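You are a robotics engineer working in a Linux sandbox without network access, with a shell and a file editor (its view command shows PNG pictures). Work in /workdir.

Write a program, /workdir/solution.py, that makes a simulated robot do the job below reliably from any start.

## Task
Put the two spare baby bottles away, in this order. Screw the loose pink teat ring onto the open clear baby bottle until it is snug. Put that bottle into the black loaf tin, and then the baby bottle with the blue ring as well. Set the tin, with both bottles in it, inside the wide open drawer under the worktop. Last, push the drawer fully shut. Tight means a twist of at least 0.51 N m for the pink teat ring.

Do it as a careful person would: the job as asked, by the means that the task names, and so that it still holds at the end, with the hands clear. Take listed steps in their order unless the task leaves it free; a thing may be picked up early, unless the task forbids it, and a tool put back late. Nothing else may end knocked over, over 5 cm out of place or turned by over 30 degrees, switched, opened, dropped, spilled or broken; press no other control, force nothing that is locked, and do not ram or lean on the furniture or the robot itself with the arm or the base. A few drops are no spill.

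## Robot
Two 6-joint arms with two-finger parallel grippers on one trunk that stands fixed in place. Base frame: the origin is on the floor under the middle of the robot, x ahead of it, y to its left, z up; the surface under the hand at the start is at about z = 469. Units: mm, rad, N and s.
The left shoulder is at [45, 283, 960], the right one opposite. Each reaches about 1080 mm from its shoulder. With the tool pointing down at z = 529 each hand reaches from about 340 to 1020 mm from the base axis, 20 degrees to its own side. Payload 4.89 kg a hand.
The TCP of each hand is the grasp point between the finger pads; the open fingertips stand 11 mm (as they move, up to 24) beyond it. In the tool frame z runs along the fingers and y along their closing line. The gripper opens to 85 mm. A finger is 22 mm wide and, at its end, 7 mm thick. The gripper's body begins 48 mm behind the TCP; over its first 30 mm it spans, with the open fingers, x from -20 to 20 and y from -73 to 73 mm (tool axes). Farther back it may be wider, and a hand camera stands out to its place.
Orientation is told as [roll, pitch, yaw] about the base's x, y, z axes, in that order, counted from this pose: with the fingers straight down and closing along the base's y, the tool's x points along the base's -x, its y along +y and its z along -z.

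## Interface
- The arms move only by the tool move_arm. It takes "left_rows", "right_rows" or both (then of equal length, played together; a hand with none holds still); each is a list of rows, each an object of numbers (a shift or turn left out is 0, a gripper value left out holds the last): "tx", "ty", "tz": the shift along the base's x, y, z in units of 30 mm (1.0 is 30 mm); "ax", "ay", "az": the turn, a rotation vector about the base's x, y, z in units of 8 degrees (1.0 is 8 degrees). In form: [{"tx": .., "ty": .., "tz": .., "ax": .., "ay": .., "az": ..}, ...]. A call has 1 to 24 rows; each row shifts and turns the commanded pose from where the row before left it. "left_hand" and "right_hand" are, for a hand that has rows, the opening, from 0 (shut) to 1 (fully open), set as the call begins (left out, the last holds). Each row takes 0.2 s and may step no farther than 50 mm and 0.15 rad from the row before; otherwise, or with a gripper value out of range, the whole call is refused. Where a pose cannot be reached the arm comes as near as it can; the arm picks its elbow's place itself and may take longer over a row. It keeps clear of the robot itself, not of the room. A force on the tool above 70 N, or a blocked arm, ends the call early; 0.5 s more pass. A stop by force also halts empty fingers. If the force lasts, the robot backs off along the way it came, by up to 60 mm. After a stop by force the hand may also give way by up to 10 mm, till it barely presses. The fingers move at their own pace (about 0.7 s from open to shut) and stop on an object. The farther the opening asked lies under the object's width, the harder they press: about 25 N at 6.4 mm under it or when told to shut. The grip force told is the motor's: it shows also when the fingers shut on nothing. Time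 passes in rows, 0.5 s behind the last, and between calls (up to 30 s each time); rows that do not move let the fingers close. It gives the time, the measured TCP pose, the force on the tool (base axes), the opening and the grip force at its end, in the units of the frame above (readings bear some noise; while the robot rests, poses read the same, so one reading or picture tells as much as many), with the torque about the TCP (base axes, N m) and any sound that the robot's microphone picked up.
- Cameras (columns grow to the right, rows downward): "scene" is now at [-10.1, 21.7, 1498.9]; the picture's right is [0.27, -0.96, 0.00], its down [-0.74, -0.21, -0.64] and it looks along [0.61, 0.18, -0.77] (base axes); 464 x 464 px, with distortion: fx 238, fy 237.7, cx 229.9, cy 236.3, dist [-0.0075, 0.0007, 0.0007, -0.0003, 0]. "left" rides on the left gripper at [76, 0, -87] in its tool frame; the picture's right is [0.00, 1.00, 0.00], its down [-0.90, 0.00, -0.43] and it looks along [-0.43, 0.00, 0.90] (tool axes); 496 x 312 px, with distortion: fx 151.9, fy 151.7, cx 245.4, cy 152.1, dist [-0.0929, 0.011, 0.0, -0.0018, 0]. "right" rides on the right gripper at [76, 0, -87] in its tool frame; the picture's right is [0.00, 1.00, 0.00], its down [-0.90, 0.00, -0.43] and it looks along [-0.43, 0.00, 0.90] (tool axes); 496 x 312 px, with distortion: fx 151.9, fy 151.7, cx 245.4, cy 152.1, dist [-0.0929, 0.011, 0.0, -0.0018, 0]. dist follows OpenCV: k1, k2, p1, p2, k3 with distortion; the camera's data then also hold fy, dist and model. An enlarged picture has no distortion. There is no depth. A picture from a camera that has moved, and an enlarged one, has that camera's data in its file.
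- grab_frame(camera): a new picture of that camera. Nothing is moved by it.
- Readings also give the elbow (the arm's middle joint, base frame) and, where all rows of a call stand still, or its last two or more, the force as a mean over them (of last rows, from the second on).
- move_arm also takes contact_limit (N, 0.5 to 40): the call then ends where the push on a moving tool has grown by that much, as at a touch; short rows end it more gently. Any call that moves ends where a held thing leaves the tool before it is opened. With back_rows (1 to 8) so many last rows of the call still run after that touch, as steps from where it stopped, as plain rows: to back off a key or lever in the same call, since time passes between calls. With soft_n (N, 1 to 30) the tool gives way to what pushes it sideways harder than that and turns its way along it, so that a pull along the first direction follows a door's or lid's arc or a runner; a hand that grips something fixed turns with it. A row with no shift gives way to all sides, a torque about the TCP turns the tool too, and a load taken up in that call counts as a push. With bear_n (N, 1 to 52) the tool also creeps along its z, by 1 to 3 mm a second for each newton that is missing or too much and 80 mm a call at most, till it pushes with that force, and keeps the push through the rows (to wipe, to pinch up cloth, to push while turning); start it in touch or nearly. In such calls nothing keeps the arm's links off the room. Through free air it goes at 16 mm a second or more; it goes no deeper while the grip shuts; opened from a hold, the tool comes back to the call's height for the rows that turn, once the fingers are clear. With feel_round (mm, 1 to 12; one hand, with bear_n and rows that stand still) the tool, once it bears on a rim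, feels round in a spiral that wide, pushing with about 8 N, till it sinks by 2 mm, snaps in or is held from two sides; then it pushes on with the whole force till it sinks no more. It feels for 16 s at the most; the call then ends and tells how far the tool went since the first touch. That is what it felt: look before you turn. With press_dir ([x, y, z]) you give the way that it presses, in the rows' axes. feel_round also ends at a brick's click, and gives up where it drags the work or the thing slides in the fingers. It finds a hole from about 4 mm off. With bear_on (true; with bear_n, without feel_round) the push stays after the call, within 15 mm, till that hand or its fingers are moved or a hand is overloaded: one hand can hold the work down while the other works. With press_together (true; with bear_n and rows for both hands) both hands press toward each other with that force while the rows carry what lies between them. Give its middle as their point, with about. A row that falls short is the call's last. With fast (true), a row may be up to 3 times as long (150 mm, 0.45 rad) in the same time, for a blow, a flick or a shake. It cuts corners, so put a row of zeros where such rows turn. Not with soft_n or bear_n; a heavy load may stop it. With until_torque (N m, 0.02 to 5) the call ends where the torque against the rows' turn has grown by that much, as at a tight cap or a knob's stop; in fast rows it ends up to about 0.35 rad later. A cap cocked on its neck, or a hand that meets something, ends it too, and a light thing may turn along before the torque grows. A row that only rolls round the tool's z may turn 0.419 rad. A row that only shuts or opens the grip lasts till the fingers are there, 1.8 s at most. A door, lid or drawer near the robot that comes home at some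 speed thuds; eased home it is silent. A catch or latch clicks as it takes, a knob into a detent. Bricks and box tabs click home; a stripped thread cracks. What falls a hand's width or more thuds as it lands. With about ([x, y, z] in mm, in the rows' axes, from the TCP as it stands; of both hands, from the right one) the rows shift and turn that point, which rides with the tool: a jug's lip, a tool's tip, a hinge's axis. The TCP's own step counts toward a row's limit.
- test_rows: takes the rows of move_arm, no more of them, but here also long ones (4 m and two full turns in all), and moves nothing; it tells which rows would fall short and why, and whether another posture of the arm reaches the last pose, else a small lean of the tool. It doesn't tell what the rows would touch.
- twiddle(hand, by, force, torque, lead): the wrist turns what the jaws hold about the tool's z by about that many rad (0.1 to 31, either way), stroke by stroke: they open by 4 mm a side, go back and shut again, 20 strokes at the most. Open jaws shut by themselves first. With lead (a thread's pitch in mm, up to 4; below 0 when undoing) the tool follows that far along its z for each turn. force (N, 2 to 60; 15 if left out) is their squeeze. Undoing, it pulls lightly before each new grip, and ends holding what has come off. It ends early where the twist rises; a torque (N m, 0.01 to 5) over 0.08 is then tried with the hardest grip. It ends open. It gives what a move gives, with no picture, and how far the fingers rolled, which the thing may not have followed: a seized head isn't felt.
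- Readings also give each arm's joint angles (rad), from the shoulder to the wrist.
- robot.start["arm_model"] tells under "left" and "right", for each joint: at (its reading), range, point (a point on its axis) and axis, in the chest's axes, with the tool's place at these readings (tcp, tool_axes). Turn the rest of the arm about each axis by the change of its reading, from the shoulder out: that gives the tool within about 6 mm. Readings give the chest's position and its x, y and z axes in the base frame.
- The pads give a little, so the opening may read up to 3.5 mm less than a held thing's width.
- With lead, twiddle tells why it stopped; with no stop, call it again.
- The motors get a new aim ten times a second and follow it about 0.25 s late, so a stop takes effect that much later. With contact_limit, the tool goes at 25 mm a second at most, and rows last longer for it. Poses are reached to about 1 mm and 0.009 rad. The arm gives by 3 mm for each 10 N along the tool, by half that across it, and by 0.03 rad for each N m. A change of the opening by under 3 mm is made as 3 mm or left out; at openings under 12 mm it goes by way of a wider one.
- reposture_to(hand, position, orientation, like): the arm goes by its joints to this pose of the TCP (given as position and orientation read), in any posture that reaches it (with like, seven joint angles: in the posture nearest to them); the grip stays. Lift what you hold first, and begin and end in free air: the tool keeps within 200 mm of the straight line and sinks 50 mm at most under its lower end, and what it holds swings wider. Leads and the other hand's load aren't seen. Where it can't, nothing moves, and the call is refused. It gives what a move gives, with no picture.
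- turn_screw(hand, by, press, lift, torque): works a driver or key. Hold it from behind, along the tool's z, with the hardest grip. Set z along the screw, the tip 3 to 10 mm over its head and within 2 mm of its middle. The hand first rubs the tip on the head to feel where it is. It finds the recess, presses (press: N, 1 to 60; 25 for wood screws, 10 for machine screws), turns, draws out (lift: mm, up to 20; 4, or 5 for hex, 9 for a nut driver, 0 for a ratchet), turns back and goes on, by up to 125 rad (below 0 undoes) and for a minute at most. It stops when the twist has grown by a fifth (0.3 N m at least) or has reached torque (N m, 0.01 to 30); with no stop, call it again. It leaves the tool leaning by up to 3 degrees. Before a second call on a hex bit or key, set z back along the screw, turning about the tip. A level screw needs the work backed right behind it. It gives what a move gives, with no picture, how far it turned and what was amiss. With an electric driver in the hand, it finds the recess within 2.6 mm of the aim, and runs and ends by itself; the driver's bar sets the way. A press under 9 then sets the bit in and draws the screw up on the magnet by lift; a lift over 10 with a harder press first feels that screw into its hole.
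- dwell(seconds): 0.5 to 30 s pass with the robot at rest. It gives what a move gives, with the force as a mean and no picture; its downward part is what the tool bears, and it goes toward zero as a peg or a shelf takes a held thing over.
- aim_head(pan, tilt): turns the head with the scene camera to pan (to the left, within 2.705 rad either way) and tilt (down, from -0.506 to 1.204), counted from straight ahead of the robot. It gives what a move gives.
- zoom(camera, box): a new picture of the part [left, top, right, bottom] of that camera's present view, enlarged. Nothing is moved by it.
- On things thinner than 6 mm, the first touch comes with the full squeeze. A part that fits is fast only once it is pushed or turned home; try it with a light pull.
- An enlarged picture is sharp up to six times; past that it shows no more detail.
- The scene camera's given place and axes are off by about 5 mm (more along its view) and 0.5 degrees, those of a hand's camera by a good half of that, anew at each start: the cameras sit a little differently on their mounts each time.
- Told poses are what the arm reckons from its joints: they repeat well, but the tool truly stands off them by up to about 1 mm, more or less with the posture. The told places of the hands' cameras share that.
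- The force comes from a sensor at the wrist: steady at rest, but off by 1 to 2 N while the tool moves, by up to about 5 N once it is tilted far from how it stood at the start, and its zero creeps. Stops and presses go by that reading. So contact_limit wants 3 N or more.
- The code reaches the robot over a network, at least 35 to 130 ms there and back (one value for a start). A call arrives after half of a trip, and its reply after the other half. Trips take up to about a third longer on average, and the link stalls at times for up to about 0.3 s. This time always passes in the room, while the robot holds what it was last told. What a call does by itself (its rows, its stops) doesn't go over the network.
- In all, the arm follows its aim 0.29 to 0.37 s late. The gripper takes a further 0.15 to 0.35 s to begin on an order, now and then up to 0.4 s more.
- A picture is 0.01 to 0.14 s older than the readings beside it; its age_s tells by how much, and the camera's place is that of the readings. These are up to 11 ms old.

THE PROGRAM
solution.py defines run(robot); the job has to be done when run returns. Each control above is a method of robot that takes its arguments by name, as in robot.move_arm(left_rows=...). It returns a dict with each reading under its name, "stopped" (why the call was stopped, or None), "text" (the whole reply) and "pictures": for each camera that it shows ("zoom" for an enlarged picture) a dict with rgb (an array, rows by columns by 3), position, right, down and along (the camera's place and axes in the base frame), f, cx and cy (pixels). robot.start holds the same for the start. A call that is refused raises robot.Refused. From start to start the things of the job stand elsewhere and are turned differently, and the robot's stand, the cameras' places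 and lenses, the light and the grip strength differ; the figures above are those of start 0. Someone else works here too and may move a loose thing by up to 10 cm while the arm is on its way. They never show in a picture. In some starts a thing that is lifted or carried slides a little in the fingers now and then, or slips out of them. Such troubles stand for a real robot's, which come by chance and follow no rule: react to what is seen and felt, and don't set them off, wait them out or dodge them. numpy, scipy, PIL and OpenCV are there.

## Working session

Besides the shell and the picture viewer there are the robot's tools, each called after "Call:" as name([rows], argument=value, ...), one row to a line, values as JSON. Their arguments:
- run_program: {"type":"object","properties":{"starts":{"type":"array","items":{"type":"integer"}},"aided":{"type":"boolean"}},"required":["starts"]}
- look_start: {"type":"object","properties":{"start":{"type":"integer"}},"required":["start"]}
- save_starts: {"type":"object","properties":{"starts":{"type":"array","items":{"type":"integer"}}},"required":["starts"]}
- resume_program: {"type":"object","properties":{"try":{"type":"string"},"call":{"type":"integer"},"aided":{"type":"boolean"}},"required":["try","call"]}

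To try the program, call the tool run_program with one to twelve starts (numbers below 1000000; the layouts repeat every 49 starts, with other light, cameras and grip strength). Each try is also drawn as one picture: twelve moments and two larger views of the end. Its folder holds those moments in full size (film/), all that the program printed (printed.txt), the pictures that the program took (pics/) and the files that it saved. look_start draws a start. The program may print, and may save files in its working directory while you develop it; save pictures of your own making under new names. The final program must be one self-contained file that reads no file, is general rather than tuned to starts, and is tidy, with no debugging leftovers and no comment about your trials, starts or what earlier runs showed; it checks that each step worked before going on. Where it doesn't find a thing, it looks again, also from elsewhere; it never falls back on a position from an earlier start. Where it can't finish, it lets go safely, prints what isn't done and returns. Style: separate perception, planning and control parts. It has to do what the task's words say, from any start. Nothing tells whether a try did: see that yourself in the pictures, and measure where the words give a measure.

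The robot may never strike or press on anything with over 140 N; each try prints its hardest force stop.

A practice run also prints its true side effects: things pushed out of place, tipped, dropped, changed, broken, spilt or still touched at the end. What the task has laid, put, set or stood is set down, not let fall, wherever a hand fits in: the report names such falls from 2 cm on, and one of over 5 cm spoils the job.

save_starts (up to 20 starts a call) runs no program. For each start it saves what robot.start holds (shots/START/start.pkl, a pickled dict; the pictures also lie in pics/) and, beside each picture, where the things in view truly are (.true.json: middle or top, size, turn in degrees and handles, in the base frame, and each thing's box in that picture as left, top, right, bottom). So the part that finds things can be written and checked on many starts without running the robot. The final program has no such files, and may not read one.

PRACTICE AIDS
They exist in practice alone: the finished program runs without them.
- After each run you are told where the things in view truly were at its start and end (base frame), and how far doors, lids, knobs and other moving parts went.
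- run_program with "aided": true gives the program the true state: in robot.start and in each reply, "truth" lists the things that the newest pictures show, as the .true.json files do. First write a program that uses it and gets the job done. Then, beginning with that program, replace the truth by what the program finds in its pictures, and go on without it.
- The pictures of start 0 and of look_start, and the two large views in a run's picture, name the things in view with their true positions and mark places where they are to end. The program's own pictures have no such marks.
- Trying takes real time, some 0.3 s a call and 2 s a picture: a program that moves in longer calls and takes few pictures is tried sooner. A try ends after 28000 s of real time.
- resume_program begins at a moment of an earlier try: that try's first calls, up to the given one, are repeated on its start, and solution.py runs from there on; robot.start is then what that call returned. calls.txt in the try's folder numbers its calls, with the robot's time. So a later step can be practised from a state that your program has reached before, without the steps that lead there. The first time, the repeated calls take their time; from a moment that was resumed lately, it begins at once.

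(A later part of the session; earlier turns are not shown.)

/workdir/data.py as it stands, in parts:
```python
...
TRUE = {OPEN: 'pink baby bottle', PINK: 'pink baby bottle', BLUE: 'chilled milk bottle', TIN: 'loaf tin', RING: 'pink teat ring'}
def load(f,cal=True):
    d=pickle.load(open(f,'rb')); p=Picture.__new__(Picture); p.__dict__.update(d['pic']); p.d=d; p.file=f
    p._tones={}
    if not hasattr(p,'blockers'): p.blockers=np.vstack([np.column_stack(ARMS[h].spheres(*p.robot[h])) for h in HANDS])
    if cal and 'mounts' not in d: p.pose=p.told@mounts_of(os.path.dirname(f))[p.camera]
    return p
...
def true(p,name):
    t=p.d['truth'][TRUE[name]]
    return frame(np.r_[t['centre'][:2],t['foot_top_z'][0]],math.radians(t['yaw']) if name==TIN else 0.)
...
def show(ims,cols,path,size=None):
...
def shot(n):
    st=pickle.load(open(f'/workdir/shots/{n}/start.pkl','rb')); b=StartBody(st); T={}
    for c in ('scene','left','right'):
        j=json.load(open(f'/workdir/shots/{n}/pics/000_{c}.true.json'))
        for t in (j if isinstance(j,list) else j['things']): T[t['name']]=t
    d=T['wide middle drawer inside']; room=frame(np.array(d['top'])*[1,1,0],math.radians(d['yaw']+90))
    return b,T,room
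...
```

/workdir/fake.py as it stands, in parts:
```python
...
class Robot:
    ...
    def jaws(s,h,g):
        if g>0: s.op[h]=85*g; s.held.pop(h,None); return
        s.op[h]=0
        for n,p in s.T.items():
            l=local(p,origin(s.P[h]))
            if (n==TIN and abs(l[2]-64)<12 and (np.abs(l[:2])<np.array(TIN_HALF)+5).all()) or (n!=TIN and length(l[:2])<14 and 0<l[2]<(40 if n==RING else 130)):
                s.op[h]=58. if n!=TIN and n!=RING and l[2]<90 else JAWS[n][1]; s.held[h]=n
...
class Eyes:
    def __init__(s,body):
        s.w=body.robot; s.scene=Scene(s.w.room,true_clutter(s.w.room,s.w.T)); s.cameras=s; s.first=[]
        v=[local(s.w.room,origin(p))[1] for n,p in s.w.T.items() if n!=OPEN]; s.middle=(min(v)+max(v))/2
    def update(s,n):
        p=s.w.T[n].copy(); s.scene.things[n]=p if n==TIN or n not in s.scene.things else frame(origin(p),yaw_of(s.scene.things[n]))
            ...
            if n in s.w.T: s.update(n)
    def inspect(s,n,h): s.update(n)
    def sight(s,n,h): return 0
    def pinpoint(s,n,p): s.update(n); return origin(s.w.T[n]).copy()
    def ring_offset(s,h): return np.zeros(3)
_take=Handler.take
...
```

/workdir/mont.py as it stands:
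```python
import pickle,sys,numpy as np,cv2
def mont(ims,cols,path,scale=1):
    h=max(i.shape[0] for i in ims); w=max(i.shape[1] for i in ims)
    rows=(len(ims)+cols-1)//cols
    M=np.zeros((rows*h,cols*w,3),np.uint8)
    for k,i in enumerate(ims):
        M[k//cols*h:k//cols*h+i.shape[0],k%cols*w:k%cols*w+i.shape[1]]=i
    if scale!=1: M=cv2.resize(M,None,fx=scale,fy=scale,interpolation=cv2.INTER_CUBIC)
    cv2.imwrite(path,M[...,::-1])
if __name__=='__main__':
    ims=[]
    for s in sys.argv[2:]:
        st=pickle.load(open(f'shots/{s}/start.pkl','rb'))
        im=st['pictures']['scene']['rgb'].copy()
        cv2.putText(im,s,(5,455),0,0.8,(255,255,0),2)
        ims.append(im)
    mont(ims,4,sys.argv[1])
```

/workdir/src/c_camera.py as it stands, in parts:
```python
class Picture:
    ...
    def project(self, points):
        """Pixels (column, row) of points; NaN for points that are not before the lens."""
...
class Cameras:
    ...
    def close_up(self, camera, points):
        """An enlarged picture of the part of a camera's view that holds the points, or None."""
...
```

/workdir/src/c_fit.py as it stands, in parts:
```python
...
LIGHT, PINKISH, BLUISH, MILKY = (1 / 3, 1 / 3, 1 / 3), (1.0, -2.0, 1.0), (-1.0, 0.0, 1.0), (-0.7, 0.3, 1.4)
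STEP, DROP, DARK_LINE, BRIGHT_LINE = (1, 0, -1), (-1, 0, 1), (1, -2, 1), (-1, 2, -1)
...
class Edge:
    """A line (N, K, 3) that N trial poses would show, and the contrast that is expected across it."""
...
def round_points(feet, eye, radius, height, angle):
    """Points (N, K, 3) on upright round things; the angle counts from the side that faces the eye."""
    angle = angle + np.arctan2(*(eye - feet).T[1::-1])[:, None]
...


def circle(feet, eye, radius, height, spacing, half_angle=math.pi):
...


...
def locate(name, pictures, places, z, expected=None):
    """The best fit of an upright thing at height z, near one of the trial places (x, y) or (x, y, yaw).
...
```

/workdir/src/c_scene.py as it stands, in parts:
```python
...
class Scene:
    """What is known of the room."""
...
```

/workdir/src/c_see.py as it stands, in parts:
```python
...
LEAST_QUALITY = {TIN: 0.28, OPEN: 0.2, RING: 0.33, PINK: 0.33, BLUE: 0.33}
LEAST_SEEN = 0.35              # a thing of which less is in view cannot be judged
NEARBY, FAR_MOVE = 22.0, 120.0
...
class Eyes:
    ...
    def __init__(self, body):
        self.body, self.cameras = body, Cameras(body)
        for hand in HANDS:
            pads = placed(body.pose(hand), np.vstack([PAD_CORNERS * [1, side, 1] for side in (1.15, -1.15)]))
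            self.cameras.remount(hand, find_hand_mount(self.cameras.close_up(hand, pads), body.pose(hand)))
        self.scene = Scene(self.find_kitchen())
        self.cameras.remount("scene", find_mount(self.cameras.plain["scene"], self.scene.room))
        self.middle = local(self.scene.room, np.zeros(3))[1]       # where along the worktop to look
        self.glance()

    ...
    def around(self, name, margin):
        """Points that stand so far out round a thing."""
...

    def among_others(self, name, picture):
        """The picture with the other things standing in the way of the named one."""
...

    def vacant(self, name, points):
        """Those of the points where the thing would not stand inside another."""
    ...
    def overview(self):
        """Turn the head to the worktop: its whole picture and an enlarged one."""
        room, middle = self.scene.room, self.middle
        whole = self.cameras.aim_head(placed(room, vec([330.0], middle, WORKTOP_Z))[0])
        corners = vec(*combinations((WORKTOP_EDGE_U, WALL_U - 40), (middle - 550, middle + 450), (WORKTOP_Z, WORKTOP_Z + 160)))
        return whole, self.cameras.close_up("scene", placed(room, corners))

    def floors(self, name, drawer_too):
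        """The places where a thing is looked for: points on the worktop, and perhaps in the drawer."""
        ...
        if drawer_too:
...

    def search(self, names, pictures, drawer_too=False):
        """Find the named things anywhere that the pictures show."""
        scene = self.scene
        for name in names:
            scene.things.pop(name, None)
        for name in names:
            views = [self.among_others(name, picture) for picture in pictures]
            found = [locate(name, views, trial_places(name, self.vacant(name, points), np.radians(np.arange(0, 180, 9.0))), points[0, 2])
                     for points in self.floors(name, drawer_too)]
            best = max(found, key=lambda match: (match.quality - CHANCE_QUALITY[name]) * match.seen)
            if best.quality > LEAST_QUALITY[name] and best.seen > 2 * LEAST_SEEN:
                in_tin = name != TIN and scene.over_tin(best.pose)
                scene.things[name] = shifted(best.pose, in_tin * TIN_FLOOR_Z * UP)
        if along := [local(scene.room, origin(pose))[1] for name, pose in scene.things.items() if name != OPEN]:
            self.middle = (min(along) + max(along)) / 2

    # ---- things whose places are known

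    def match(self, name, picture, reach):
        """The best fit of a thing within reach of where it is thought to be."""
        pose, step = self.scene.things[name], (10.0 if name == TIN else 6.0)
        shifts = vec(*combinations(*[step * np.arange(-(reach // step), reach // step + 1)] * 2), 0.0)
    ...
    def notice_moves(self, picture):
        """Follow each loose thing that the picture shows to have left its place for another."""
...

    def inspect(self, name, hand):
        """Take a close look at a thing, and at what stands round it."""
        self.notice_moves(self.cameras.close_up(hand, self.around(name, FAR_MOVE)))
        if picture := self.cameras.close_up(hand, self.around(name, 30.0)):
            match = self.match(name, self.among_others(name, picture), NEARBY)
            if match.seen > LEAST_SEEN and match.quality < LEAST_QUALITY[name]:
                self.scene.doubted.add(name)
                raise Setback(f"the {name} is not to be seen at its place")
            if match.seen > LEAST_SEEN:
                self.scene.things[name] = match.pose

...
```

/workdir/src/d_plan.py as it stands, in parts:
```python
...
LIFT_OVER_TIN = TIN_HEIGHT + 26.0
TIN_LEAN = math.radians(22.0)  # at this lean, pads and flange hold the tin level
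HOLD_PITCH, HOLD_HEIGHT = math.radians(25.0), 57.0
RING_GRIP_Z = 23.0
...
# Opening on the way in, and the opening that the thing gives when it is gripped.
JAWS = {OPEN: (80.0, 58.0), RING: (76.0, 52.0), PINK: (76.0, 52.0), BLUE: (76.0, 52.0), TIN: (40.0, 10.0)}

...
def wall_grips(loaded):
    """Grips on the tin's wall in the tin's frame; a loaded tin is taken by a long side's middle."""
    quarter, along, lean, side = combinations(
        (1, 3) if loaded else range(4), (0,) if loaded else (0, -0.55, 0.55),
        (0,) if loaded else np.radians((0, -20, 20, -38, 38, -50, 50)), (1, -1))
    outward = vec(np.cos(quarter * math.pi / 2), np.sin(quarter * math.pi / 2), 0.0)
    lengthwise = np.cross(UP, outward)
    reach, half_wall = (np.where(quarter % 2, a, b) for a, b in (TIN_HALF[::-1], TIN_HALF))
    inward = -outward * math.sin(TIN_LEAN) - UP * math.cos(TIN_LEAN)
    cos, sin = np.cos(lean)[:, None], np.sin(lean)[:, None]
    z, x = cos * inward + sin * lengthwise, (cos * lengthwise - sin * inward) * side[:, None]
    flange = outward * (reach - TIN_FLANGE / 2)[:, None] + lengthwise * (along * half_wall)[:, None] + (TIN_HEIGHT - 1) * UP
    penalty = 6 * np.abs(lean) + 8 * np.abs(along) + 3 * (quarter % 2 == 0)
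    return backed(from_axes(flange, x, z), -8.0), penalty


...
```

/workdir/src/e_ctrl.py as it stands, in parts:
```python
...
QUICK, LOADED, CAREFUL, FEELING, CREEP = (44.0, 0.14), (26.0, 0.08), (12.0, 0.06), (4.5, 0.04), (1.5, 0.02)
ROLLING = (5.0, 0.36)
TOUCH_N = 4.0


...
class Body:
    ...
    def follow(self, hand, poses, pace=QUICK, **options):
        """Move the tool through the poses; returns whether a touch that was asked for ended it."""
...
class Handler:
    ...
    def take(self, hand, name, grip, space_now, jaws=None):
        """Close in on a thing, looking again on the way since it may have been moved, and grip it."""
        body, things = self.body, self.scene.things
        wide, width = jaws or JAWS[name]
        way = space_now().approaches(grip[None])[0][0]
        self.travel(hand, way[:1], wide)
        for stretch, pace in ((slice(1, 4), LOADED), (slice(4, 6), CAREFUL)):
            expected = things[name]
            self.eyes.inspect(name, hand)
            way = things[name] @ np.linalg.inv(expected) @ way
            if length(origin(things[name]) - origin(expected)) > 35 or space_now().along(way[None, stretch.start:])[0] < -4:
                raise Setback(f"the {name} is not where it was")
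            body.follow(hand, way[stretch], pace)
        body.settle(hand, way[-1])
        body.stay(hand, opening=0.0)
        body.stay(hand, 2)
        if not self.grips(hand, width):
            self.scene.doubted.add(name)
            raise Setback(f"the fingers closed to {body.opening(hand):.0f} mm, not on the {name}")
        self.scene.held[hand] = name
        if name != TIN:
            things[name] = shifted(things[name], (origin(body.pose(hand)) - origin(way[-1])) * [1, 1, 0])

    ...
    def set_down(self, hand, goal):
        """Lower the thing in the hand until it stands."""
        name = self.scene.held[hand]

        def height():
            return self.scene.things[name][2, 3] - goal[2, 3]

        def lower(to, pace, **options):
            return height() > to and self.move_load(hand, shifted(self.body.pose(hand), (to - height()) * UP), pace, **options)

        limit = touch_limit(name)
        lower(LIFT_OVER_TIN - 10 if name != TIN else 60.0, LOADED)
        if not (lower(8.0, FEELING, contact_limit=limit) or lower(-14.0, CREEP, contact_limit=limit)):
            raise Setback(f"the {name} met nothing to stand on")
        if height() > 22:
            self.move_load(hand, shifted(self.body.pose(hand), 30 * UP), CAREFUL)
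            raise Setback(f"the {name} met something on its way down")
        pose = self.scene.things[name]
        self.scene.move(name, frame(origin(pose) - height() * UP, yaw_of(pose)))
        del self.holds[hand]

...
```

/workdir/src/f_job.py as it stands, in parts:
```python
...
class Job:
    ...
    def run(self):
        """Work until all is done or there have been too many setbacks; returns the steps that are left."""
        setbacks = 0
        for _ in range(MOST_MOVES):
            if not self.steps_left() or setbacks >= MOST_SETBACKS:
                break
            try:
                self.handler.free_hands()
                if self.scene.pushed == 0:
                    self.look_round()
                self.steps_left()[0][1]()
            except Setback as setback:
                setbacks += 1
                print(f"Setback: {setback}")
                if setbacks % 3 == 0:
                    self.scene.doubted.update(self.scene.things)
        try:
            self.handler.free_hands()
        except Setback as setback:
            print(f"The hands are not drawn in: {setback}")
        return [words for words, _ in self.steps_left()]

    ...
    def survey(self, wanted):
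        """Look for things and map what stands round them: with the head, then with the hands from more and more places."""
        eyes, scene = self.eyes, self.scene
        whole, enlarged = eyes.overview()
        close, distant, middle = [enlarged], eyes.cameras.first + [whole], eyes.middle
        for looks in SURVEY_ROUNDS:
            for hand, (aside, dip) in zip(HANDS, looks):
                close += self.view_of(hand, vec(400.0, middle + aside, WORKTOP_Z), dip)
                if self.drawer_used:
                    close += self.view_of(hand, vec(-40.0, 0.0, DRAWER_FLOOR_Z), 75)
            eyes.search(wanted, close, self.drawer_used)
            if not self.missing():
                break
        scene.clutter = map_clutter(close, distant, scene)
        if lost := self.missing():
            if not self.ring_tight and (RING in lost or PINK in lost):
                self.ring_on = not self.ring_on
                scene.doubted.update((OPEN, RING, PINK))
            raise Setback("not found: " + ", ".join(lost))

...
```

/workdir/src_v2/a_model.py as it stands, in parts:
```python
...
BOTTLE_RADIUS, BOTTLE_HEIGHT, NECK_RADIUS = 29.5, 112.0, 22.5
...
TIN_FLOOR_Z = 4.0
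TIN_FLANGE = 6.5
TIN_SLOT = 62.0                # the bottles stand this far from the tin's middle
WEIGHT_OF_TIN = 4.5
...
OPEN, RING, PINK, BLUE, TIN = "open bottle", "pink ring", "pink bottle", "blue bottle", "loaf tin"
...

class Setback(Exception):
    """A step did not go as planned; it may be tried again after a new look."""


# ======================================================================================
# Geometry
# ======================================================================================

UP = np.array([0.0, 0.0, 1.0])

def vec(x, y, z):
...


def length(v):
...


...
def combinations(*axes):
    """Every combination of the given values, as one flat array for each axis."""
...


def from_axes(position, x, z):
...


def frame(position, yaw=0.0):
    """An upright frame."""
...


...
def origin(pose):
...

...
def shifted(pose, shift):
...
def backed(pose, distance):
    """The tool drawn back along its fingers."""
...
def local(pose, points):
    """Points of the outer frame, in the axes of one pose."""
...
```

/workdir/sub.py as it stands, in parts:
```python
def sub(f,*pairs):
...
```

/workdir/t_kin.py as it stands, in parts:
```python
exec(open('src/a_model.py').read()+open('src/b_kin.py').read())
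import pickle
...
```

```bash
cd /workdir; sed -n '1,215p' src/c_fit.py
```

```text
# Tones: weights of red, green and blue. Patterns: weights of the left, the middle and the right of an edge.
LIGHT, PINKISH, BLUISH, MILKY = (1 / 3, 1 / 3, 1 / 3), (1.0, -2.0, 1.0), (-1.0, 0.0, 1.0), (-0.7, 0.3, 1.4)
STEP, DROP, DARK_LINE, BRIGHT_LINE = (1, 0, -1), (-1, 0, 1), (1, -2, 1), (-1, 2, -1)


@dataclass
class Edge:
    """A line (N, K, 3) that N trial poses would show, and the contrast that is expected across it."""
    points: np.ndarray
    tone: tuple
    pattern: tuple
    usual: float               # the contrast that counts half
    weight: float = 1.0
    either_way: bool = False


def evidence(picture, edges, reach):
    """For each trial pose, how well its edges match the picture (up to 1) and what share of them is in view."""
    match = seen = whole = 0.0
    for edge in edges:
        pixels = picture.project(edge.points).astype(np.float32)
        steps, middles = np.diff(pixels, axis=1), (pixels[:, 1:] + pixels[:, :-1]) / 2
        points = (edge.points[:, 1:] + edge.points[:, :-1]) / 2
        shown = picture.shows(points, middles)
        left = np.nan_to_num(steps[..., ::-1] * np.float32([reach, -reach]) / (length(steps)[..., None] + 1e-6))
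        tone, middles = picture.tone(edge.tone, 0.5 * reach), np.nan_to_num(middles)
        contrast = sum(weight * cv2.remap(tone, middles + side * left, None, cv2.INTER_LINEAR, borderMode=cv2.BORDER_REPLICATE)
                       for side, weight in zip((1, 0, -1), edge.pattern) if weight)
        contrast = np.abs(contrast) if edge.either_way else contrast
        spans = edge.weight * length(np.cross(np.diff(edge.points, axis=1), unit(points - origin(picture.pose))))
        match += (spans * shown * contrast / (np.abs(contrast) + edge.usual)).sum(1)
        seen += (spans * shown).sum(1)
        whole += spans.sum(1)
    return match / whole, seen / whole


def refine(score, start, spread, rounds=6, count=160):
    """Values near the start that score best, found by drawing ever closer round the best of each round."""
    random, middle, shape = np.random.default_rng(0), np.asarray(start, float), np.diag(np.square(spread))
    for _ in range(rounds):
        trials = random.multivariate_normal(middle, shape, count)
        trials[0] = middle
        best = trials[np.argsort(-score(trials))[:count // 10]]
        middle, shape = best.mean(0), 0.1 * shape + 1.2 * np.cov(best.T)
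    return middle


def peaks(score, trials, apart, count):
    """The trials that score best, no two of them closer than given in every value."""
    values = np.concatenate([score(trials[start:start + 2000]) for start in range(0, len(trials), 2000)])
    best = []
    while len(best) < count and np.isfinite(values).any():
        best.append(trials[np.argmax(values)])
        values[(np.abs(trials - best[-1]) < apart).all(1)] = -np.inf
    return best


def poses_at(values, z):
    """Upright frames from rows of x, y and perhaps yaw."""
    values = np.asarray(values)
    return frame(vec(values[..., 0], values[..., 1], z), values[..., 2] if values.shape[-1] > 2 else 0.0)


# ---- the room

def mirrored(*lines):
    """Lines on the left half of the drawer, and their twins on the right half."""
    return list(lines) + [((b[0], -b[1], b[2]), (a[0], -a[1], a[2]), *rest) for a, b, *rest in lines]


# From, to, pattern, usual contrast, weight. A step is lighter on the left of its way.
ROOM_LINES = mirrored(
    ((WALL_U, 0, UPSTAND_Z), (WALL_U, 800, UPSTAND_Z), STEP, 0.4, 0.6),
    ((WORKTOP_EDGE_U, 0, WORKTOP_Z - 1), (WORKTOP_EDGE_U, 700, WORKTOP_Z - 1), STEP, 0.1, 0.5),
    ((FRONTS_U, PANEL_HALF, DRAWER_TOP_Z + 3), (FRONTS_U, 0, DRAWER_TOP_Z + 3), STEP, 0.2, 1.0),
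    ((FRONTS_U, PANEL_HALF + 3, DRAWER_TOP_Z + 15), (FRONTS_U, PANEL_HALF + 3, 850), DARK_LINE, 0.1, 2.0),
    ((UPPER_HANDLE_U, 0, UPPER_HANDLE_Z), (UPPER_HANDLE_U, UPPER_HANDLE_HALF, UPPER_HANDLE_Z), DARK_LINE, 0.3, 1.5),
    ((UPPER_HANDLE_U, 224, UPPER_HANDLE_Z), (FRONTS_U, 224, UPPER_HANDLE_Z), DARK_LINE, 0.3, 4.0),
    ((PANEL_IN_U, 0, DRAWER_TOP_Z), (PANEL_IN_U, PANEL_HALF, DRAWER_TOP_Z), STEP, 0.15, 1.0),
    ((PANEL_IN_U, PANEL_HALF - 3, DRAWER_TOP_Z), (PANEL_OUT_U, PANEL_HALF - 3, DRAWER_TOP_Z), STEP, 0.15, 6.0),
    ((PANEL_OUT_U, PANEL_HALF, DRAWER_TOP_Z), (PANEL_OUT_U, 0, DRAWER_TOP_Z), STEP, 0.15, 1.0),
    ((PANEL_IN_U, DRAWER_HALF, DRAWER_SIDE_Z), (UPPER_HANDLE_U, DRAWER_HALF, DRAWER_SIDE_Z), STEP, 0.15, 1.0),
)


def room_match(picture, rooms, reach):
    """How well the kitchen's lines fit a picture, for each of the trial room frames."""
    edges = [Edge(placed(rooms, np.linspace(a, b, 2 + int(math.dist(a, b) / (30 * reach)))), LIGHT, *rest) for a, b, *rest in ROOM_LINES]
    return evidence(picture, edges, reach)[0]


def mounts_at(values):
    mounts = frame(values[..., :3])
    mounts[..., :3, :3] = Rotation.from_rotvec(values[..., 3:]).as_matrix()
    return mounts


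def find_mount(picture, room):
    """The small shift and turn of the head's camera on its mount with which its picture fits the room."""
    spread = np.array([5.0, 5.0, 8.0, 0.009, 0.009, 0.009])

    def score(reach):
        return lambda values: (room_match(picture, picture.pose @ np.linalg.inv(picture.told @ mounts_at(values)) @ room, reach)
                               - 0.002 * dot(values / spread, values / spread))

    return mounts_at(refine(score(1.4), refine(score(2.5), np.zeros(6), spread * 1.5, 5, 300), spread * 0.5, 8, 300))


def find_room(pictures):
    """The room frame that fits the whole pictures best, and how well; the hands' cameras have the last word."""
    def score(reach, chosen=pictures):
        return lambda values: np.mean([room_match(picture, poses_at(values, 0.0), reach) for picture in chosen], 0)

    ahead, aside, yaw = combinations(np.arange(380.0, 800.0, 20.0), np.arange(-500.0, 501.0, 50.0), np.radians(np.arange(-66, 67, 3.0)))
    trials = np.c_[ahead * np.cos(yaw) - aside * np.sin(yaw), ahead * np.sin(yaw) + aside * np.cos(yaw), yaw]
    found = np.array([refine(score(2.5), peak, (25, 25, 0.03)) for peak in peaks(score(4.0), trials, (60, 60, 0.1), 4)])
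    best = found[np.argmax(score(2.5)(found))]
    exact = score(1.6, [picture for picture in pictures if picture.camera in HANDS])
    best = refine(exact, best, (8, 8, 0.008))
    return poses_at(best, 0.0), exact(best[None])[0]


# ---- the fingers

PAD_CORNERS = np.array([(-10, 43, -28.2), (-10, 43, 8.4), (12, 43, 8.4), (12, 48.8, 8.4), (12, 48.8, -28.2), (12, 43, -28.2), (12, 43, 8.4)])


def find_hand_mount(picture, tool):
    """The shift of a hand's camera on its mount with which the open finger pads fit its picture."""
    picture = picture.hidden_by(np.zeros((0, 4)))
    line = np.vstack([np.linspace(a, b, 2 + int(length(a - b) / 3), endpoint=False) for a, b in zip(PAD_CORNERS, PAD_CORNERS[1:])])

    def score(reach):
        return lambda shifts: evidence(picture, [Edge(placed(tool @ frame(-shifts), line * [1, side, 1]), LIGHT, STEP, 0.2, either_way=True)
                                                 for side in (1, -1)], reach)[0]

    shift = refine(score(1.0), refine(score(2.0), np.zeros(3), (3, 3, 3), 4), (1, 1, 1), 4)
    return frame(picture.told[:3, :3].T @ tool[:3, :3] @ shift)


# ---- the things

BOTTLE_PROFILE = np.array([(26.2, 0), (28.7, 5), (28.7, 86), (NECK_RADIUS, 101), (NECK_RADIUS, BOTTLE_HEIGHT)])
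BAND_PROFILE = np.array([(BAND_RADIUS, 0), (BAND_RADIUS, BAND_HEIGHT - 2), (BAND_RADIUS - 2, BAND_HEIGHT)])
TEAT_RADIUS = 17.0


def round_points(feet, eye, radius, height, angle):
    """Points (N, K, 3) on upright round things; the angle counts from the side that faces the eye."""
    angle = angle + np.arctan2(*(eye - feet).T[1::-1])[:, None]
    return feet[:, None] + vec(radius * np.cos(angle), radius * np.sin(angle), height)


def circle(feet, eye, radius, height, spacing, half_angle=math.pi):
    return round_points(feet, eye, radius, height, np.linspace(-half_angle, half_angle, 3 + int(2 * half_angle * radius / spacing)))


def round_outline(feet, eye, profile, spacing):
    """The outline of a turned shape as the eye sees it, with the inside on its left."""
    (radius, height), sight = profile.T, eye - feet
    slope = np.diff(radius) / np.diff(height)
    grazing = np.arccos(np.clip((radius[:-1] + slope * (sight[:, 2:] - height[:-1])) / length(sight[:, :2])[:, None], -1, 1))
    angle = np.repeat(np.c_[np.zeros(len(feet)), grazing, math.pi * (sight[:, 2] > height[-1])], 2, axis=1)[:, 1:-1]
    radius, height = np.repeat(radius, 2), np.repeat(height, 2)
    spans = np.hypot(np.diff(height), radius[1:] * np.diff(angle).mean(0))
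    marks = np.interp(np.linspace(0, spans.sum(), 2 + int(spans.sum() / spacing)), np.r_[0, np.cumsum(spans)], np.arange(len(radius)))
    blend = np.maximum(1 - np.abs(np.r_[marks, marks[-2::-1]] - np.arange(len(radius))[:, None]), 0)
    side = np.r_[np.ones(len(marks)), -np.ones(len(marks) - 1)]
    return round_points(feet, eye, radius @ blend, height @ blend, side * (angle @ blend))


def tin_outline(poses, eye, spacing, inset=None):
    """The tin's outline as the eye sees it, or the line so far in from its rim; the inside is on the left."""
    corners = []
    eyes = np.einsum("nji,nj->ni", poses[:, :3, :3], eye - origin(poses))
    for quarter in range(4):
        out, on = frame(np.zeros(3), quarter * math.pi / 2)[:3, :2].T
        (rim, rim_half), (foot, foot_half) = (np.roll(half, quarter) - (inset or 1.5) for half in (TIN_HALF, TIN_FOOT_HALF))
        facing = (eyes @ out - foot > eyes[:, 2] * (rim - foot) / TIN_HEIGHT)[:, None] & (inset is None)
        for share in np.linspace(-1, 1, 2 + int(2 * rim_half / spacing)):
            corners.append(np.where(facing, foot * out + share * (foot_half - 8) * on, rim * out + share * (rim_half - 10) * on + TIN_HEIGHT * UP))
    return placed(poses, np.stack(corners + corners[:1], 1))


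def edges_of(name, poses, eye, spacing):
    """The edges that a thing shows to the eye at each of the poses; the faint ones only at a fine spacing."""
    feet = origin(poses)
    if name == TIN:
        return [Edge(tin_outline(poses, eye, 2.5 * spacing, inset), LIGHT, DROP, 0.25, weight)
                for inset, weight in ((None, 0.5), (1.5, 1.0), (9.5, 0.6))[:3 if spacing < 15 else 1]]
    if name == OPEN:
        outline, rim = round_outline(feet, eye, BOTTLE_PROFILE, spacing), circle(feet, eye, NECK_RADIUS - 0.5, BOTTLE_HEIGHT, spacing)
        if spacing < 5:
            return [Edge(outline, MILKY, STEP, 0.06, either_way=True), Edge(rim, LIGHT, BRIGHT_LINE, 0.05, 2.0 if spacing < 3 else 0.5)]
        return [Edge(outline, BLUISH, STEP, 0.02, 0.65), Edge(outline, LIGHT, STEP, 0.05, 0.35)]
    feet, tone = feet + (name != RING) * RING_TIGHT_Z * UP, BLUISH if name == BLUE else PINKISH
    return [Edge(round_outline(feet, eye, BAND_PROFILE, spacing), tone, STEP, 0.2),
            Edge(circle(feet, eye, TEAT_RADIUS, BAND_HEIGHT, spacing, 1.7), tone, DROP, 0.2)]


# How well a thing's edges may fit where it is not.
CHANCE_QUALITY = {TIN: 0.2, OPEN: 0.1, RING: 0.15, PINK: 0.15, BLUE: 0.15}


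@dataclass
class Match:
    """Where a thing fits some pictures best, how well, and how many pictures' worth of it is in view."""
    pose: np.ndarray
    quality: float
    seen: float


def locate(name, pictures, places, z, expected=None):
    """The best fit of an upright thing at height z, near one of the trial places (x, y) or (x, y, yaw).
```

```bash
cd /workdir; sed -n '215,344p' src/c_fit.py; cat > t_v.py <<'EOF'
from data import *
run=sys.argv[1]; ims=[]
for n in sys.argv[2:]:
    p=load(glob.glob(f'runs/{run}/p{int(n):03d}_*.pkl')[0]); im=np.ascontiguousarray(p.rgb.copy())
    for name in (OPEN,RING,BLUE,TIN):
        if TRUE[name] in p.d['truth'] and 'centre' in p.d['truth'][TRUE[name]]:
            px=p.project(origin(true(p,name))[None])[0]
            if np.isfinite(px).all(): cv2.circle(im,tuple(int(v) for v in px),3,(0,255,0),1)
    cv2.putText(im,f'{n} {p.camera}',(3,12),0,.45,(255,255,0)); ims.append(im)
show(ims,3,'a.png',496)
EOF
python3 t_v.py 019_start101 7 9 10 11 12 13 14 15 17
```

```text
    Where the pictures leave a doubt, the place that was expected wins.
    """
    middle = np.r_[places[:, :2].mean(0), z + 60]

    def judge(values, reach, spacing):
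        poses = poses_at(values, z)
        return np.sum([evidence(picture, edges_of(name, poses, origin(picture.pose), spacing), max(1.4, reach * picture.scale_at(middle)))
                       for picture in pictures], 0)

    def surprise(values):
        return 0.0 if expected is None else 0.06 - 0.06 / (1 + (length(values[:, :2] - expected[:2]) / 15) ** 2)

    def score(reach, spacing):
        return lambda values: np.array([1.0, -CHANCE_QUALITY[name]]) @ judge(values, reach, spacing) - surprise(values)

    size = np.array([1.0, 1.0, 0.007])[:places.shape[1]]
    rough = peaks(score(8.0, 20.0) if name == TIN else score(5.0, 13.0), places, 25 * size, 4)
    rough += [] if expected is None else [expected]
    found = np.array([refine(score(3.0, 8.0), place, 5 * size, 3, 100) for place in rough])
    found = np.where([[length(places[:, :2] - place[:2]).min() < 12] for place in found], found, rough)
    best = found[np.argmax(score(2.5, 6.0)(found))]
    best = refine(score(1.0, 4.0), refine(score(1.5, 4.0), best, 6 * size, 4, 200), 1.5 * size, 3, 100)
    match, seen = judge(best[None], 2.5, 6.0)[:, 0]
    return Match(poses_at(best, z), match / max(seen, 0.3), seen)


def pinpoint(name, pictures, foot):
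    """A bottle's foot and the quality of the fit, from pictures taken all round it by one camera.

    That camera's own error turns with it, so it is fitted along with the foot and drops out.
    """
    def score(reach, spacing):
        def of(values):
            total = 0.0
            for picture in pictures:
                right = unit(picture.pose[:3, 0] * [1, 1, 0])
                feet = vec(values[:, 0], values[:, 1], foot[2]) + values[:, 2:] @ [right, np.cross(UP, right)]
                total += evidence(picture, edges_of(name, frame(feet), origin(picture.pose), spacing), reach * picture.scale_at(foot + 100 * UP))[0]
            return total / len(pictures) - 0.004 * dot(values[:, 2:], values[:, 2:])
        return of

    trials = np.column_stack(combinations(foot[0] + np.arange(-12, 13), foot[1] + np.arange(-12, 13), 0, 0))
    found = np.array([refine(score(1.0, 2.5), peak, (1.2,) * 4, 5, 200) for peak in peaks(score(1.6, 2.9), trials, 3, 3)])
    best = refine(score(0.7, 1.5), found[np.argmax(score(0.7, 1.5)(found))], (0.4,) * 4, 4, 120)
    return vec(best[0], best[1], foot[2]), score(0.7, 1.5)(best[None])[0]


def ring_in_hand(picture, foot):
    """Where the foot of a gripped ring lies at the expected height, and how far it has slid below that."""
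    picture = picture.hidden_by(np.zeros((0, 4)))

    def score(reach, spacing):
        return lambda feet: evidence(picture, edges_of(RING, frame(feet), origin(picture.pose), spacing), reach * picture.scale_at(foot))[0]

    level, free = (refine(score(1.0, 2.0), refine(score(3.0, 4.0), foot, (3, 3, 5 * rise), 6, 250), (1, 1, rise), 5, 200) for rise in (0, 1))
    return level, foot[2] - free[2]


# ---- the clutter

def disc(radius):
    return cv2.getStructuringElement(cv2.MORPH_ELLIPSE, (2 * round(radius / Clutter.CELL) + 1,) * 2)


def unusual(values, shown):
    """Values on the clutter map's cells, less the smooth trend that most of the shown ones follow."""
    u, v = np.indices(Clutter.SHAPE) / 100.0
    terms = np.stack([np.ones_like(u), u, v, u * u, u * v, v * v], -1)
    known, given = terms[shown][::5], values[shown][::5]
    off = given - np.median(given)
    for _ in range(6):
        usual = np.abs(off) < 2.5 * np.median(np.abs(off))
        trend = np.linalg.lstsq(known[usual], given[usual], rcond=None)[0]
        off = given - known @ trend
    return np.where(shown, values - terms @ trend, 0).astype(np.float32)


def filled(mask):
    """The mask with each of its larger patches filled out to its convex hull."""
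    result = mask.astype(np.uint8)
    for outline in cv2.findContours(cv2.morphologyEx(result, cv2.MORPH_CLOSE, disc(15)), cv2.RETR_EXTERNAL, cv2.CHAIN_APPROX_SIMPLE)[0]:
        cv2.fillConvexPoly(result, cv2.convexHull(outline), 1)
    return result


def worktop_view(picture, scene):
    """Three masks of the clutter map's cells: seen bare, seen covered by something strange, covered by a known thing."""
    cells = Clutter.cells()
    points = placed(scene.room, cells)
    pixels = picture.project(points).astype(np.float32)
    in_view = picture.shows(points, pixels) & (np.abs(cells[..., 0] - WORKTOP_MIDDLE_U) < 285)
    shown = in_view & picture.hidden_by(scene.spheres() + [0, 0, 0, 5]).shows(points, pixels)
    if shown.sum() < 500:
        return np.zeros((3,) + Clutter.SHAPE, bool)
    light, blue, pink = (unusual(cv2.remap(picture.tone(tone, blur), np.nan_to_num(pixels), None, cv2.INTER_LINEAR), shown)
                         for tone, blur in ((LIGHT, 0.5), (BLUISH, 2.0), (PINKISH, 2.0)))
    odd = (cv2.morphologyEx(light, cv2.MORPH_BLACKHAT, disc(10)) > 0.14) | (light < -0.65) | (np.abs(blue) > 0.06) | (np.abs(pink) > 0.25)
    strange = filled(odd & (cv2.erode(np.uint8(shown), disc(15)) > 0))
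    strange = cv2.dilate(strange, disc(5 if picture.camera in HANDS else 10)) > 0
    return shown & ~strange & ~odd, shown & strange, cv2.dilate(np.uint8(in_view & ~shown), disc(15)) > 0


def map_clutter(close, distant, scene):
    """How high something strange may stand at each cell: up to where a camera saw bare worktop past it.

    Distant pictures blur thin things away, so they cannot overrule the close ones.
    """
    cells = Clutter.cells()[..., :2]
    bare, strange, covered = np.stack([worktop_view(picture, scene) for picture in close + distant], 1)
    bare[len(close):] &= ~strange[:len(close)].any(0)
    eyes = [local(scene.room, origin(picture.pose)) - WORKTOP_Z * UP for picture in close + distant]

    def free_at(height):
        return np.any([seen[Clutter.cell_of(eye[:2] + (cells - eye[:2]) * eye[2] / (eye[2] - height))] & (eye[2] > height + 60)
                       for eye, seen in zip(eyes, bare)], 0)

    apart = np.ones(Clutter.SHAPE, bool)
    for x, y, _, radius in moved_spheres(np.linalg.inv(scene.room), scene.spheres()):
        apart &= length(cells - [x, y]) > radius + 15
    unseen = ~covered.any(0) & (cells[..., 0] > WORKTOP_EDGE_U + 150) & (cells[..., 0] < WALL_U - 20)
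    standing = cv2.morphologyEx(np.uint8(apart & ~bare.any(0) & (strange.any(0) | unseen)), cv2.MORPH_OPEN, disc(15))
    overhanging = apart & (cv2.dilate(standing, disc(25)) > 0) & ~free_at(50.0)
    taken = cv2.morphologyEx(standing | overhanging, cv2.MORPH_OPEN, disc(5)) > 0
    heights = np.where(taken, Clutter.TALLEST, 0.0)
    for height in np.arange(Clutter.TALLEST - 40, 90, -30):
        heights[taken & (cv2.erode(np.uint8(free_at(height)), disc(5)) > 0)] = height
    return Clutter(scene.room, heights)
```

View /workdir/view/a.png

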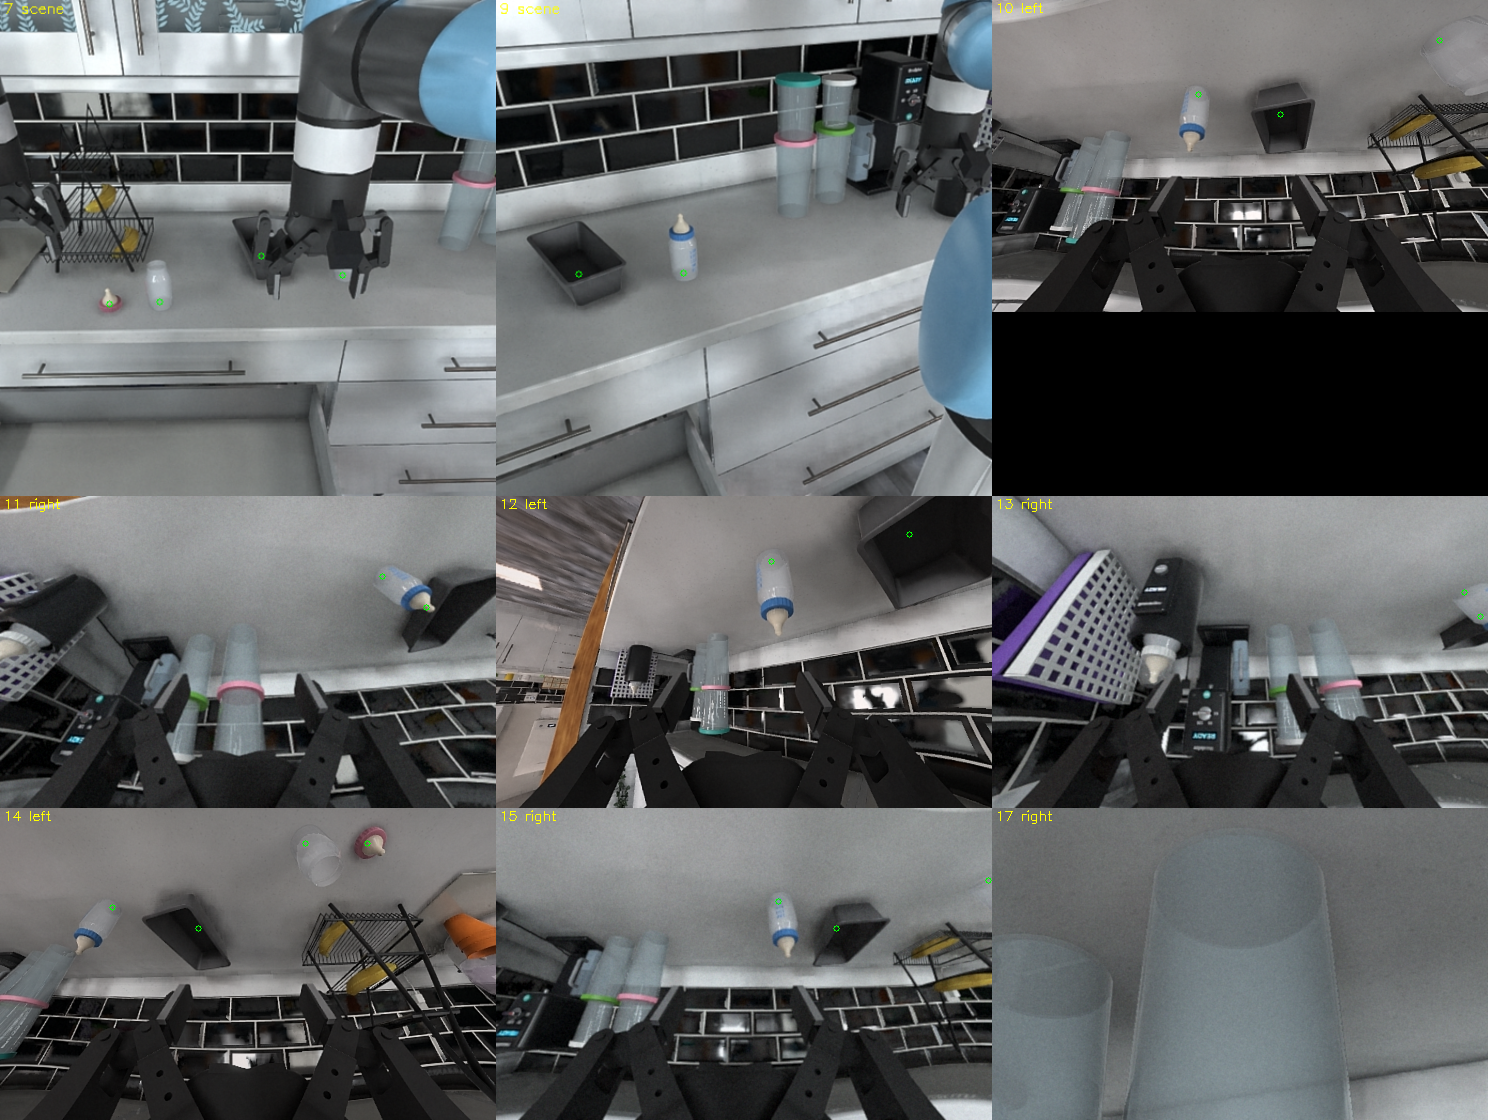

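```bash
cd /workdir; cat sub.py; python3 - <<'EOF'
from sub import sub
sub('src/d_plan.py',
("TIN_LEAN = math.radians(22.0)  # at this lean, pads and flange hold the tin level\n", ""),
("TIN: (40.0, 10.0)}", "TIN: (40.0, 8.5)}"),
('''    quarter, along, lean, side = combinations(
        (1, 3) if loaded else range(4), (0,) if loaded else (0, -0.55, 0.55),
        (0,) if loaded else np.radians((0, -20, 20, -38, 38, -50, 50)), (1, -1))
''','''    styles = [(0, 32)] if loaded else [(0, 32), (0, 12), (-20, 20), (20, 20), (-38, 10), (38, 10), (-50, 8), (50, 8)]
    quarter, along, style, side = combinations(
        (1, 3) if loaded else range(4), (0,) if loaded else (0, -0.55, 0.55), np.arange(len(styles)), (1, -1))
    lean, depth = (np.array(styles)[style] * [math.radians(1.0), 1.0]).T
    # How far the tool has to tilt outward, and to stand in from the rim, for the tin to hang level.
    tilt, inset = np.radians(np.interp(depth, (8, 16, 32), (22, 17, 13)))[:, None], np.interp(depth, (8, 16), (3.25, 5.5))
'''),
("inward = -outward * math.sin(TIN_LEAN) - UP * math.cos(TIN_LEAN)", "inward = -outward * np.sin(tilt) - UP * np.cos(tilt)"),
("(reach - TIN_FLANGE / 2)[:, None]", "(reach - inset)[:, None]"),
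("penalty = 6 * np.abs(lean) + 8 * np.abs(along) + 3 * (quarter % 2 == 0)\n    return backed(from_axes(flange, x, z), -8.0), penalty",
 "penalty = 6 * np.abs(lean) + 8 * np.abs(along) + 3 * (quarter % 2 == 0) + 0.2 * (32 - depth)\n    return backed(from_axes(flange, x, z), -depth), penalty"),
('"""Grips on the tin\'s wall in the tin\'s frame; a loaded tin is taken by a long side\'s middle."""',
 '"""Grips on the tin\'s wall in the tin\'s frame; a style is (lean along the wall, depth).\n\n    A loaded tin is taken by a long side\'s middle, and so deep that it may slide a little.\n    """'))
sub('src/a_model.py', ("TIN_FLANGE = 6.5\n", ""),
('''class Setback(Exception):
    """A step did not go as planned; it may be tried again after a new look."""
''','''class Setback(Exception):
    """A step did not go as planned; it may be tried again after a new look."""
    weight = 1


class Lost(Setback):
    """A thing was not found from anywhere."""
    weight = 4
'''))
sub('src/e_ctrl.py',
("TOUCH_N = 4.0\n", "TOUCH_N, BUMP_N = 4.0, 18.0\n"),
('''        for stretch, pace in ((slice(1, 4), LOADED), (slice(4, 6), CAREFUL)):
            expected = things[name]
            self.eyes.inspect(name, hand)
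            way = things[name] @ np.linalg.inv(expected) @ way
            if length(origin(things[name]) - origin(expected)) > 35 or space_now().along(way[None, stretch.start:])[0] < -4:
                raise Setback(f"the {name} is not where it was")
            body.follow(hand, way[stretch], pace)
''','''        for start, end, look, leeway in ((1, 4, self.eyes.inspect, 35), (4, 5, self.eyes.inspect, 35), (5, 6, self.eyes.glimpse, 1)):
            expected = things[name]
            look(name, hand)
            way = things[name] @ np.linalg.inv(expected) @ way
            if length(origin(things[name]) - origin(expected)) > leeway or space_now().along(way[None, start:])[0] < -4:
                raise Setback(f"the {name} is not where it was")
            if start == 1:
                body.follow(hand, way[start:end], LOADED)
            elif body.follow(hand, way[start:end], CAREFUL, contact_limit=BUMP_N):
                self.scene.doubted.add(name)
                raise Setback(f"the hand met something on its way to the {name}")
'''),
("        if height() > 22:\n", "        if height() > (50 if name == TIN else 22):\n"))
sub('src/c_see.py',
('''    def inspect(self, name, hand):
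        """Take a close look at a thing, and at what stands round it."""
        self.notice_moves(self.cameras.close_up(hand, self.around(name, FAR_MOVE)))
''','''    def glimpse(self, name, hand):
        """See with a hand's camera whether a thing, or what stands round it, has been moved."""
        self.notice_moves(self.cameras.close_up(hand, self.around(name, FAR_MOVE)))

    def inspect(self, name, hand):
        """Take a close look at a thing, and at what stands round it."""
        self.glimpse(name, hand)
'''),
('''                scene.things[name] = shifted(best.pose, in_tin * TIN_FLOOR_Z * UP)
        if along := [local(scene.room, origin(pose))[1] for name, pose in scene.things.items() if name != OPEN]:
            self.middle = (min(along) + max(along)) / 2
''','''                scene.things[name] = shifted(best.pose, in_tin * TIN_FLOOR_Z * UP)
                if best.quality > SURE_QUALITY and name != OPEN:
                    self.along[name] = local(scene.room, origin(best.pose))[1]

    def middle(self):
        """Where along the worktop to look: among the things that were seen for sure, else before the robot."""
        along = list(self.along.values()) or [local(self.scene.room, np.zeros(3))[1]]
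        return (min(along) + max(along)) / 2
'''),
("        self.middle = local(self.scene.room, np.zeros(3))[1]       # where along the worktop to look\n", "        self.along = {}        # how far along the worktop things were seen for sure\n"),
("room, middle = self.scene.room, self.middle\n", "room, middle = self.scene.room, self.middle()\n"),
("LEAST_SEEN = 0.35 ", "SURE_QUALITY = 0.42\nLEAST_SEEN = 0.35 "))
sub('src/f_job.py',
("eyes.cameras.first + [whole], eyes.middle\n", "eyes.cameras.first + [whole], eyes.middle()\n"),
('raise Setback("not found: "', 'raise Lost("not found: "'),
("                setbacks += 1\n", "                setbacks += setback.weight\n"))
sub('src/c_fit.py',
("        seen += (spans * shown).sum(1)\n        whole += spans.sum(1)\n", "        if edge.weight > 0:\n            seen += (spans * shown).sum(1)\n            whole += spans.sum(1)\n"),
('"""A line (N, K, 3) that N trial poses would show, and the contrast that is expected across it."""',
 '"""A line (N, K, 3) that N trial poses would show, and the contrast that is expected across it.\n\n    A line with a weight below zero is one that they would not show.\n    """'),
("        return [Edge(outline, BLUISH, STEP, 0.02, 0.65), Edge(outline, LIGHT, STEP, 0.05, 0.35)]\n",
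 "        taller = [Edge(side, BLUISH, STEP, 0.02, -0.65) for side in sides_above(feet, eye, spacing)]\n        return [Edge(outline, BLUISH, STEP, 0.02, 0.65), Edge(outline, LIGHT, STEP, 0.05, 0.35)] + taller\n"),
('''def tin_outline(''','''def sides_above(feet, eye, spacing):
    """The two lines along which a bottle's sides would go on if it were a taller jar."""
    heights = np.arange(BOTTLE_HEIGHT, BOTTLE_HEIGHT + 90, spacing)
    grazing = np.arccos(np.minimum(BOTTLE_RADIUS / length((eye - feet)[:, :2]), 1))[:, None]
    return [round_points(feet, eye, BOTTLE_RADIUS, heights[::side], side * grazing) for side in (1, -1)]


def tin_outline('''))
s=open('fake.py').read()
s=s.replace("s.middle=(min(v)+max(v))/2","s.middle=lambda:(min(v)+max(v))/2").replace("    def inspect(s,n,h): s.update(n)\n","    def inspect(s,n,h): s.update(n)\n    def glimpse(s,n,h):\n        if length(origin(s.w.T[n])-origin(s.scene.things[n]))>22: s.update(n)\n").replace("abs(l[2]-64)<12","25<l[2]<76")
open('fake.py','w').write(s)
EOF
grep -h "inspect.*open bottle" runs/019_*/log.txt | awk '{print $7,$8,$12}' | sort | tr '\n' ';' | cut -c1-1500
cat > t_open4.py <<'EOF'
from data import *
import collections
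# search for the open bottle on survey pictures: true place vs best false place
for run in sorted(glob.glob('runs/01[89]_*')):
    F=sorted(glob.glob(run+'/p0[01]*_survey.pkl')); P=[load(f) for f in F]
    k=[i for i,f in enumerate(F) if i and int(f.split('/p')[-1][:3])!=int(F[i-1].split('/p')[-1][:3])+1]; P=P[:k[0]] if k else P
    room=P[-1].d['room']; pics=P[3:]
    T={n:true(P[-1],n) for n in (TIN,BLUE,OPEN)}; T[RING]=room@frame(vec(230,60,910))
    E=Eyes.__new__(Eyes); E.scene=Scene(room,None,{n:T[n] for n in (TIN,BLUE,RING)}); E.body=shot(0)[0]
    views=[E.among_others(OPEN,p) for p in pics]; pts=E.vacant(OPEN,next(E.floors(OPEN,False)))
    near=length((pts-origin(T[OPEN]))[:,:2])<90; o=[]
    for sel in (near,~near):
        m=locate(OPEN,views,pts[sel,:2],910.); o.append(f"q{m.quality:.2f} s{m.seen:.1f} v{(m.quality-.1)*m.seen:.2f} "+(f"err {length((origin(m.pose)-origin(T[OPEN]))[:2]):.1f}" if sel is near else str(local(room,origin(m.pose))[:2].round())))
    print(run[-9:],len(pics),' | '.join(o),flush=True)
EOF
OMP_NUM_THREADS=1 python3 t_open4.py
```

```text
def sub(f,*pairs):
    s=open(f).read()
    for a,b in pairs:
        assert s.count(a)==1,(f,a,s.count(a)); s=s.replace(a,b)
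    open(f,'w').write(s)
q0.23 s1.00 875.9;q0.24 s1.00 8.0;q0.25 s1.00 873.5;q0.32 s0.92 0.9;q0.32 s1.00 2.4;q0.33 s1.00 5.4;q0.36 s1.00 3.0;q0.37 s1.00 1.6;q0.38 s1.00 2.7;q0.38 s1.00 5.1;q0.39 s0.78 9.6;q0.39 s0.89 0.6;q0.39 s1.00 3.5;q0.39 s1.00 6.6;q0.40 s1.00 3.8;q0.41 s1.00 1.6;q0.41 s1.00 1.7;q0.41 s1.00 2.0;q0.42 s1.00 3.2;q0.42 s1.00 4.9;q0.42 s1.00 5.2;q0.43 s1.00 0.7;q0.43 s1.00 1.8;q0.43 s1.00 2.1;q0.43 s1.00 4.1;q0.43 s1.00 4.9;q0.43 s1.00 5.6;q0.44 s1.00 0.7;q0.44 s1.00 1.3;q0.45 s1.00 4.9;q0.46 s1.00 1.2;q0.47 s1.00 4.4;q0.48 s1.00 3.5;q0.49 s1.00 0.8;q0.49 s1.00 1.2;q0.49 s1.00 10.2;q0.50 s1.00 4.7;q0.51 s1.00 2.9;q0.51 s1.00 6.9;q0.52 s1.00 0.3;q0.53 s1.00 3.1;q0.54 s1.00 0.7;q0.55 s1.00 2.0;q0.55 s1.00 2.4;q0.57 s1.00 1.4;q0.57 s1.00 2.1;q0.58 s1.00 1.7;q0.59 s1.00 0.5;q0.59 s1.00 0.8;q0.60 s1.00 1.3;q0.60 s1.00 1.5;q0.61 s1.00 3.0;q0.62 s1.00 1.2;q0.63 s1.00 4.0;q0.67 s1.00 3.7;
_start100 3 q0.50 s3.0 v1.19 err 4.1 | q0.25 s2.5 v0.38 [ 552. -951.]
_start101 7 q0.34 s1.9 v0.46 err 3.2 | q0.29 s7.0 v1.34 [ 492. -893.]
_start102 3 q0.39 s2.5 v0.71 err 3.5 | q0.27 s2.6 v0.45 [ 498. -887.]
_start103 3 q0.54 s3.0 v1.33 err 5.1 | q0.13 s3.0 v0.09 [516. 126.]
_start115 3 q0.43 s2.5 v0.81 err 8.2 | q0.18 s3.0 v0.25 [499. 103.]
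_start116 3 q0.38 s3.0 v0.84 err 8.8 | q0.00 s3.0 v-0.29 [606. 152.]
_start119 3 q0.36 s3.0 v0.77 err 3.6 | q0.19 s3.0 v0.28 [403. 580.]
_start121 3 q0.52 s3.0 v1.27 err 3.0 | q0.25 s2.5 v0.38 [354. 484.]
_start130 3 q0.29 s3.0 v0.57 err 2.1 | q0.17 s3.0 v0.21 [502. 107.]
_start138 3 q0.31 s3.0 v0.63 err 1.7 | q0.55 s1.0 v0.45 [  659. -1346.]
9_start99 3 q0.27 s3.0 v0.52 err 4.8 | q-0.03 s3.0 v-0.38 [497. 143.]
```

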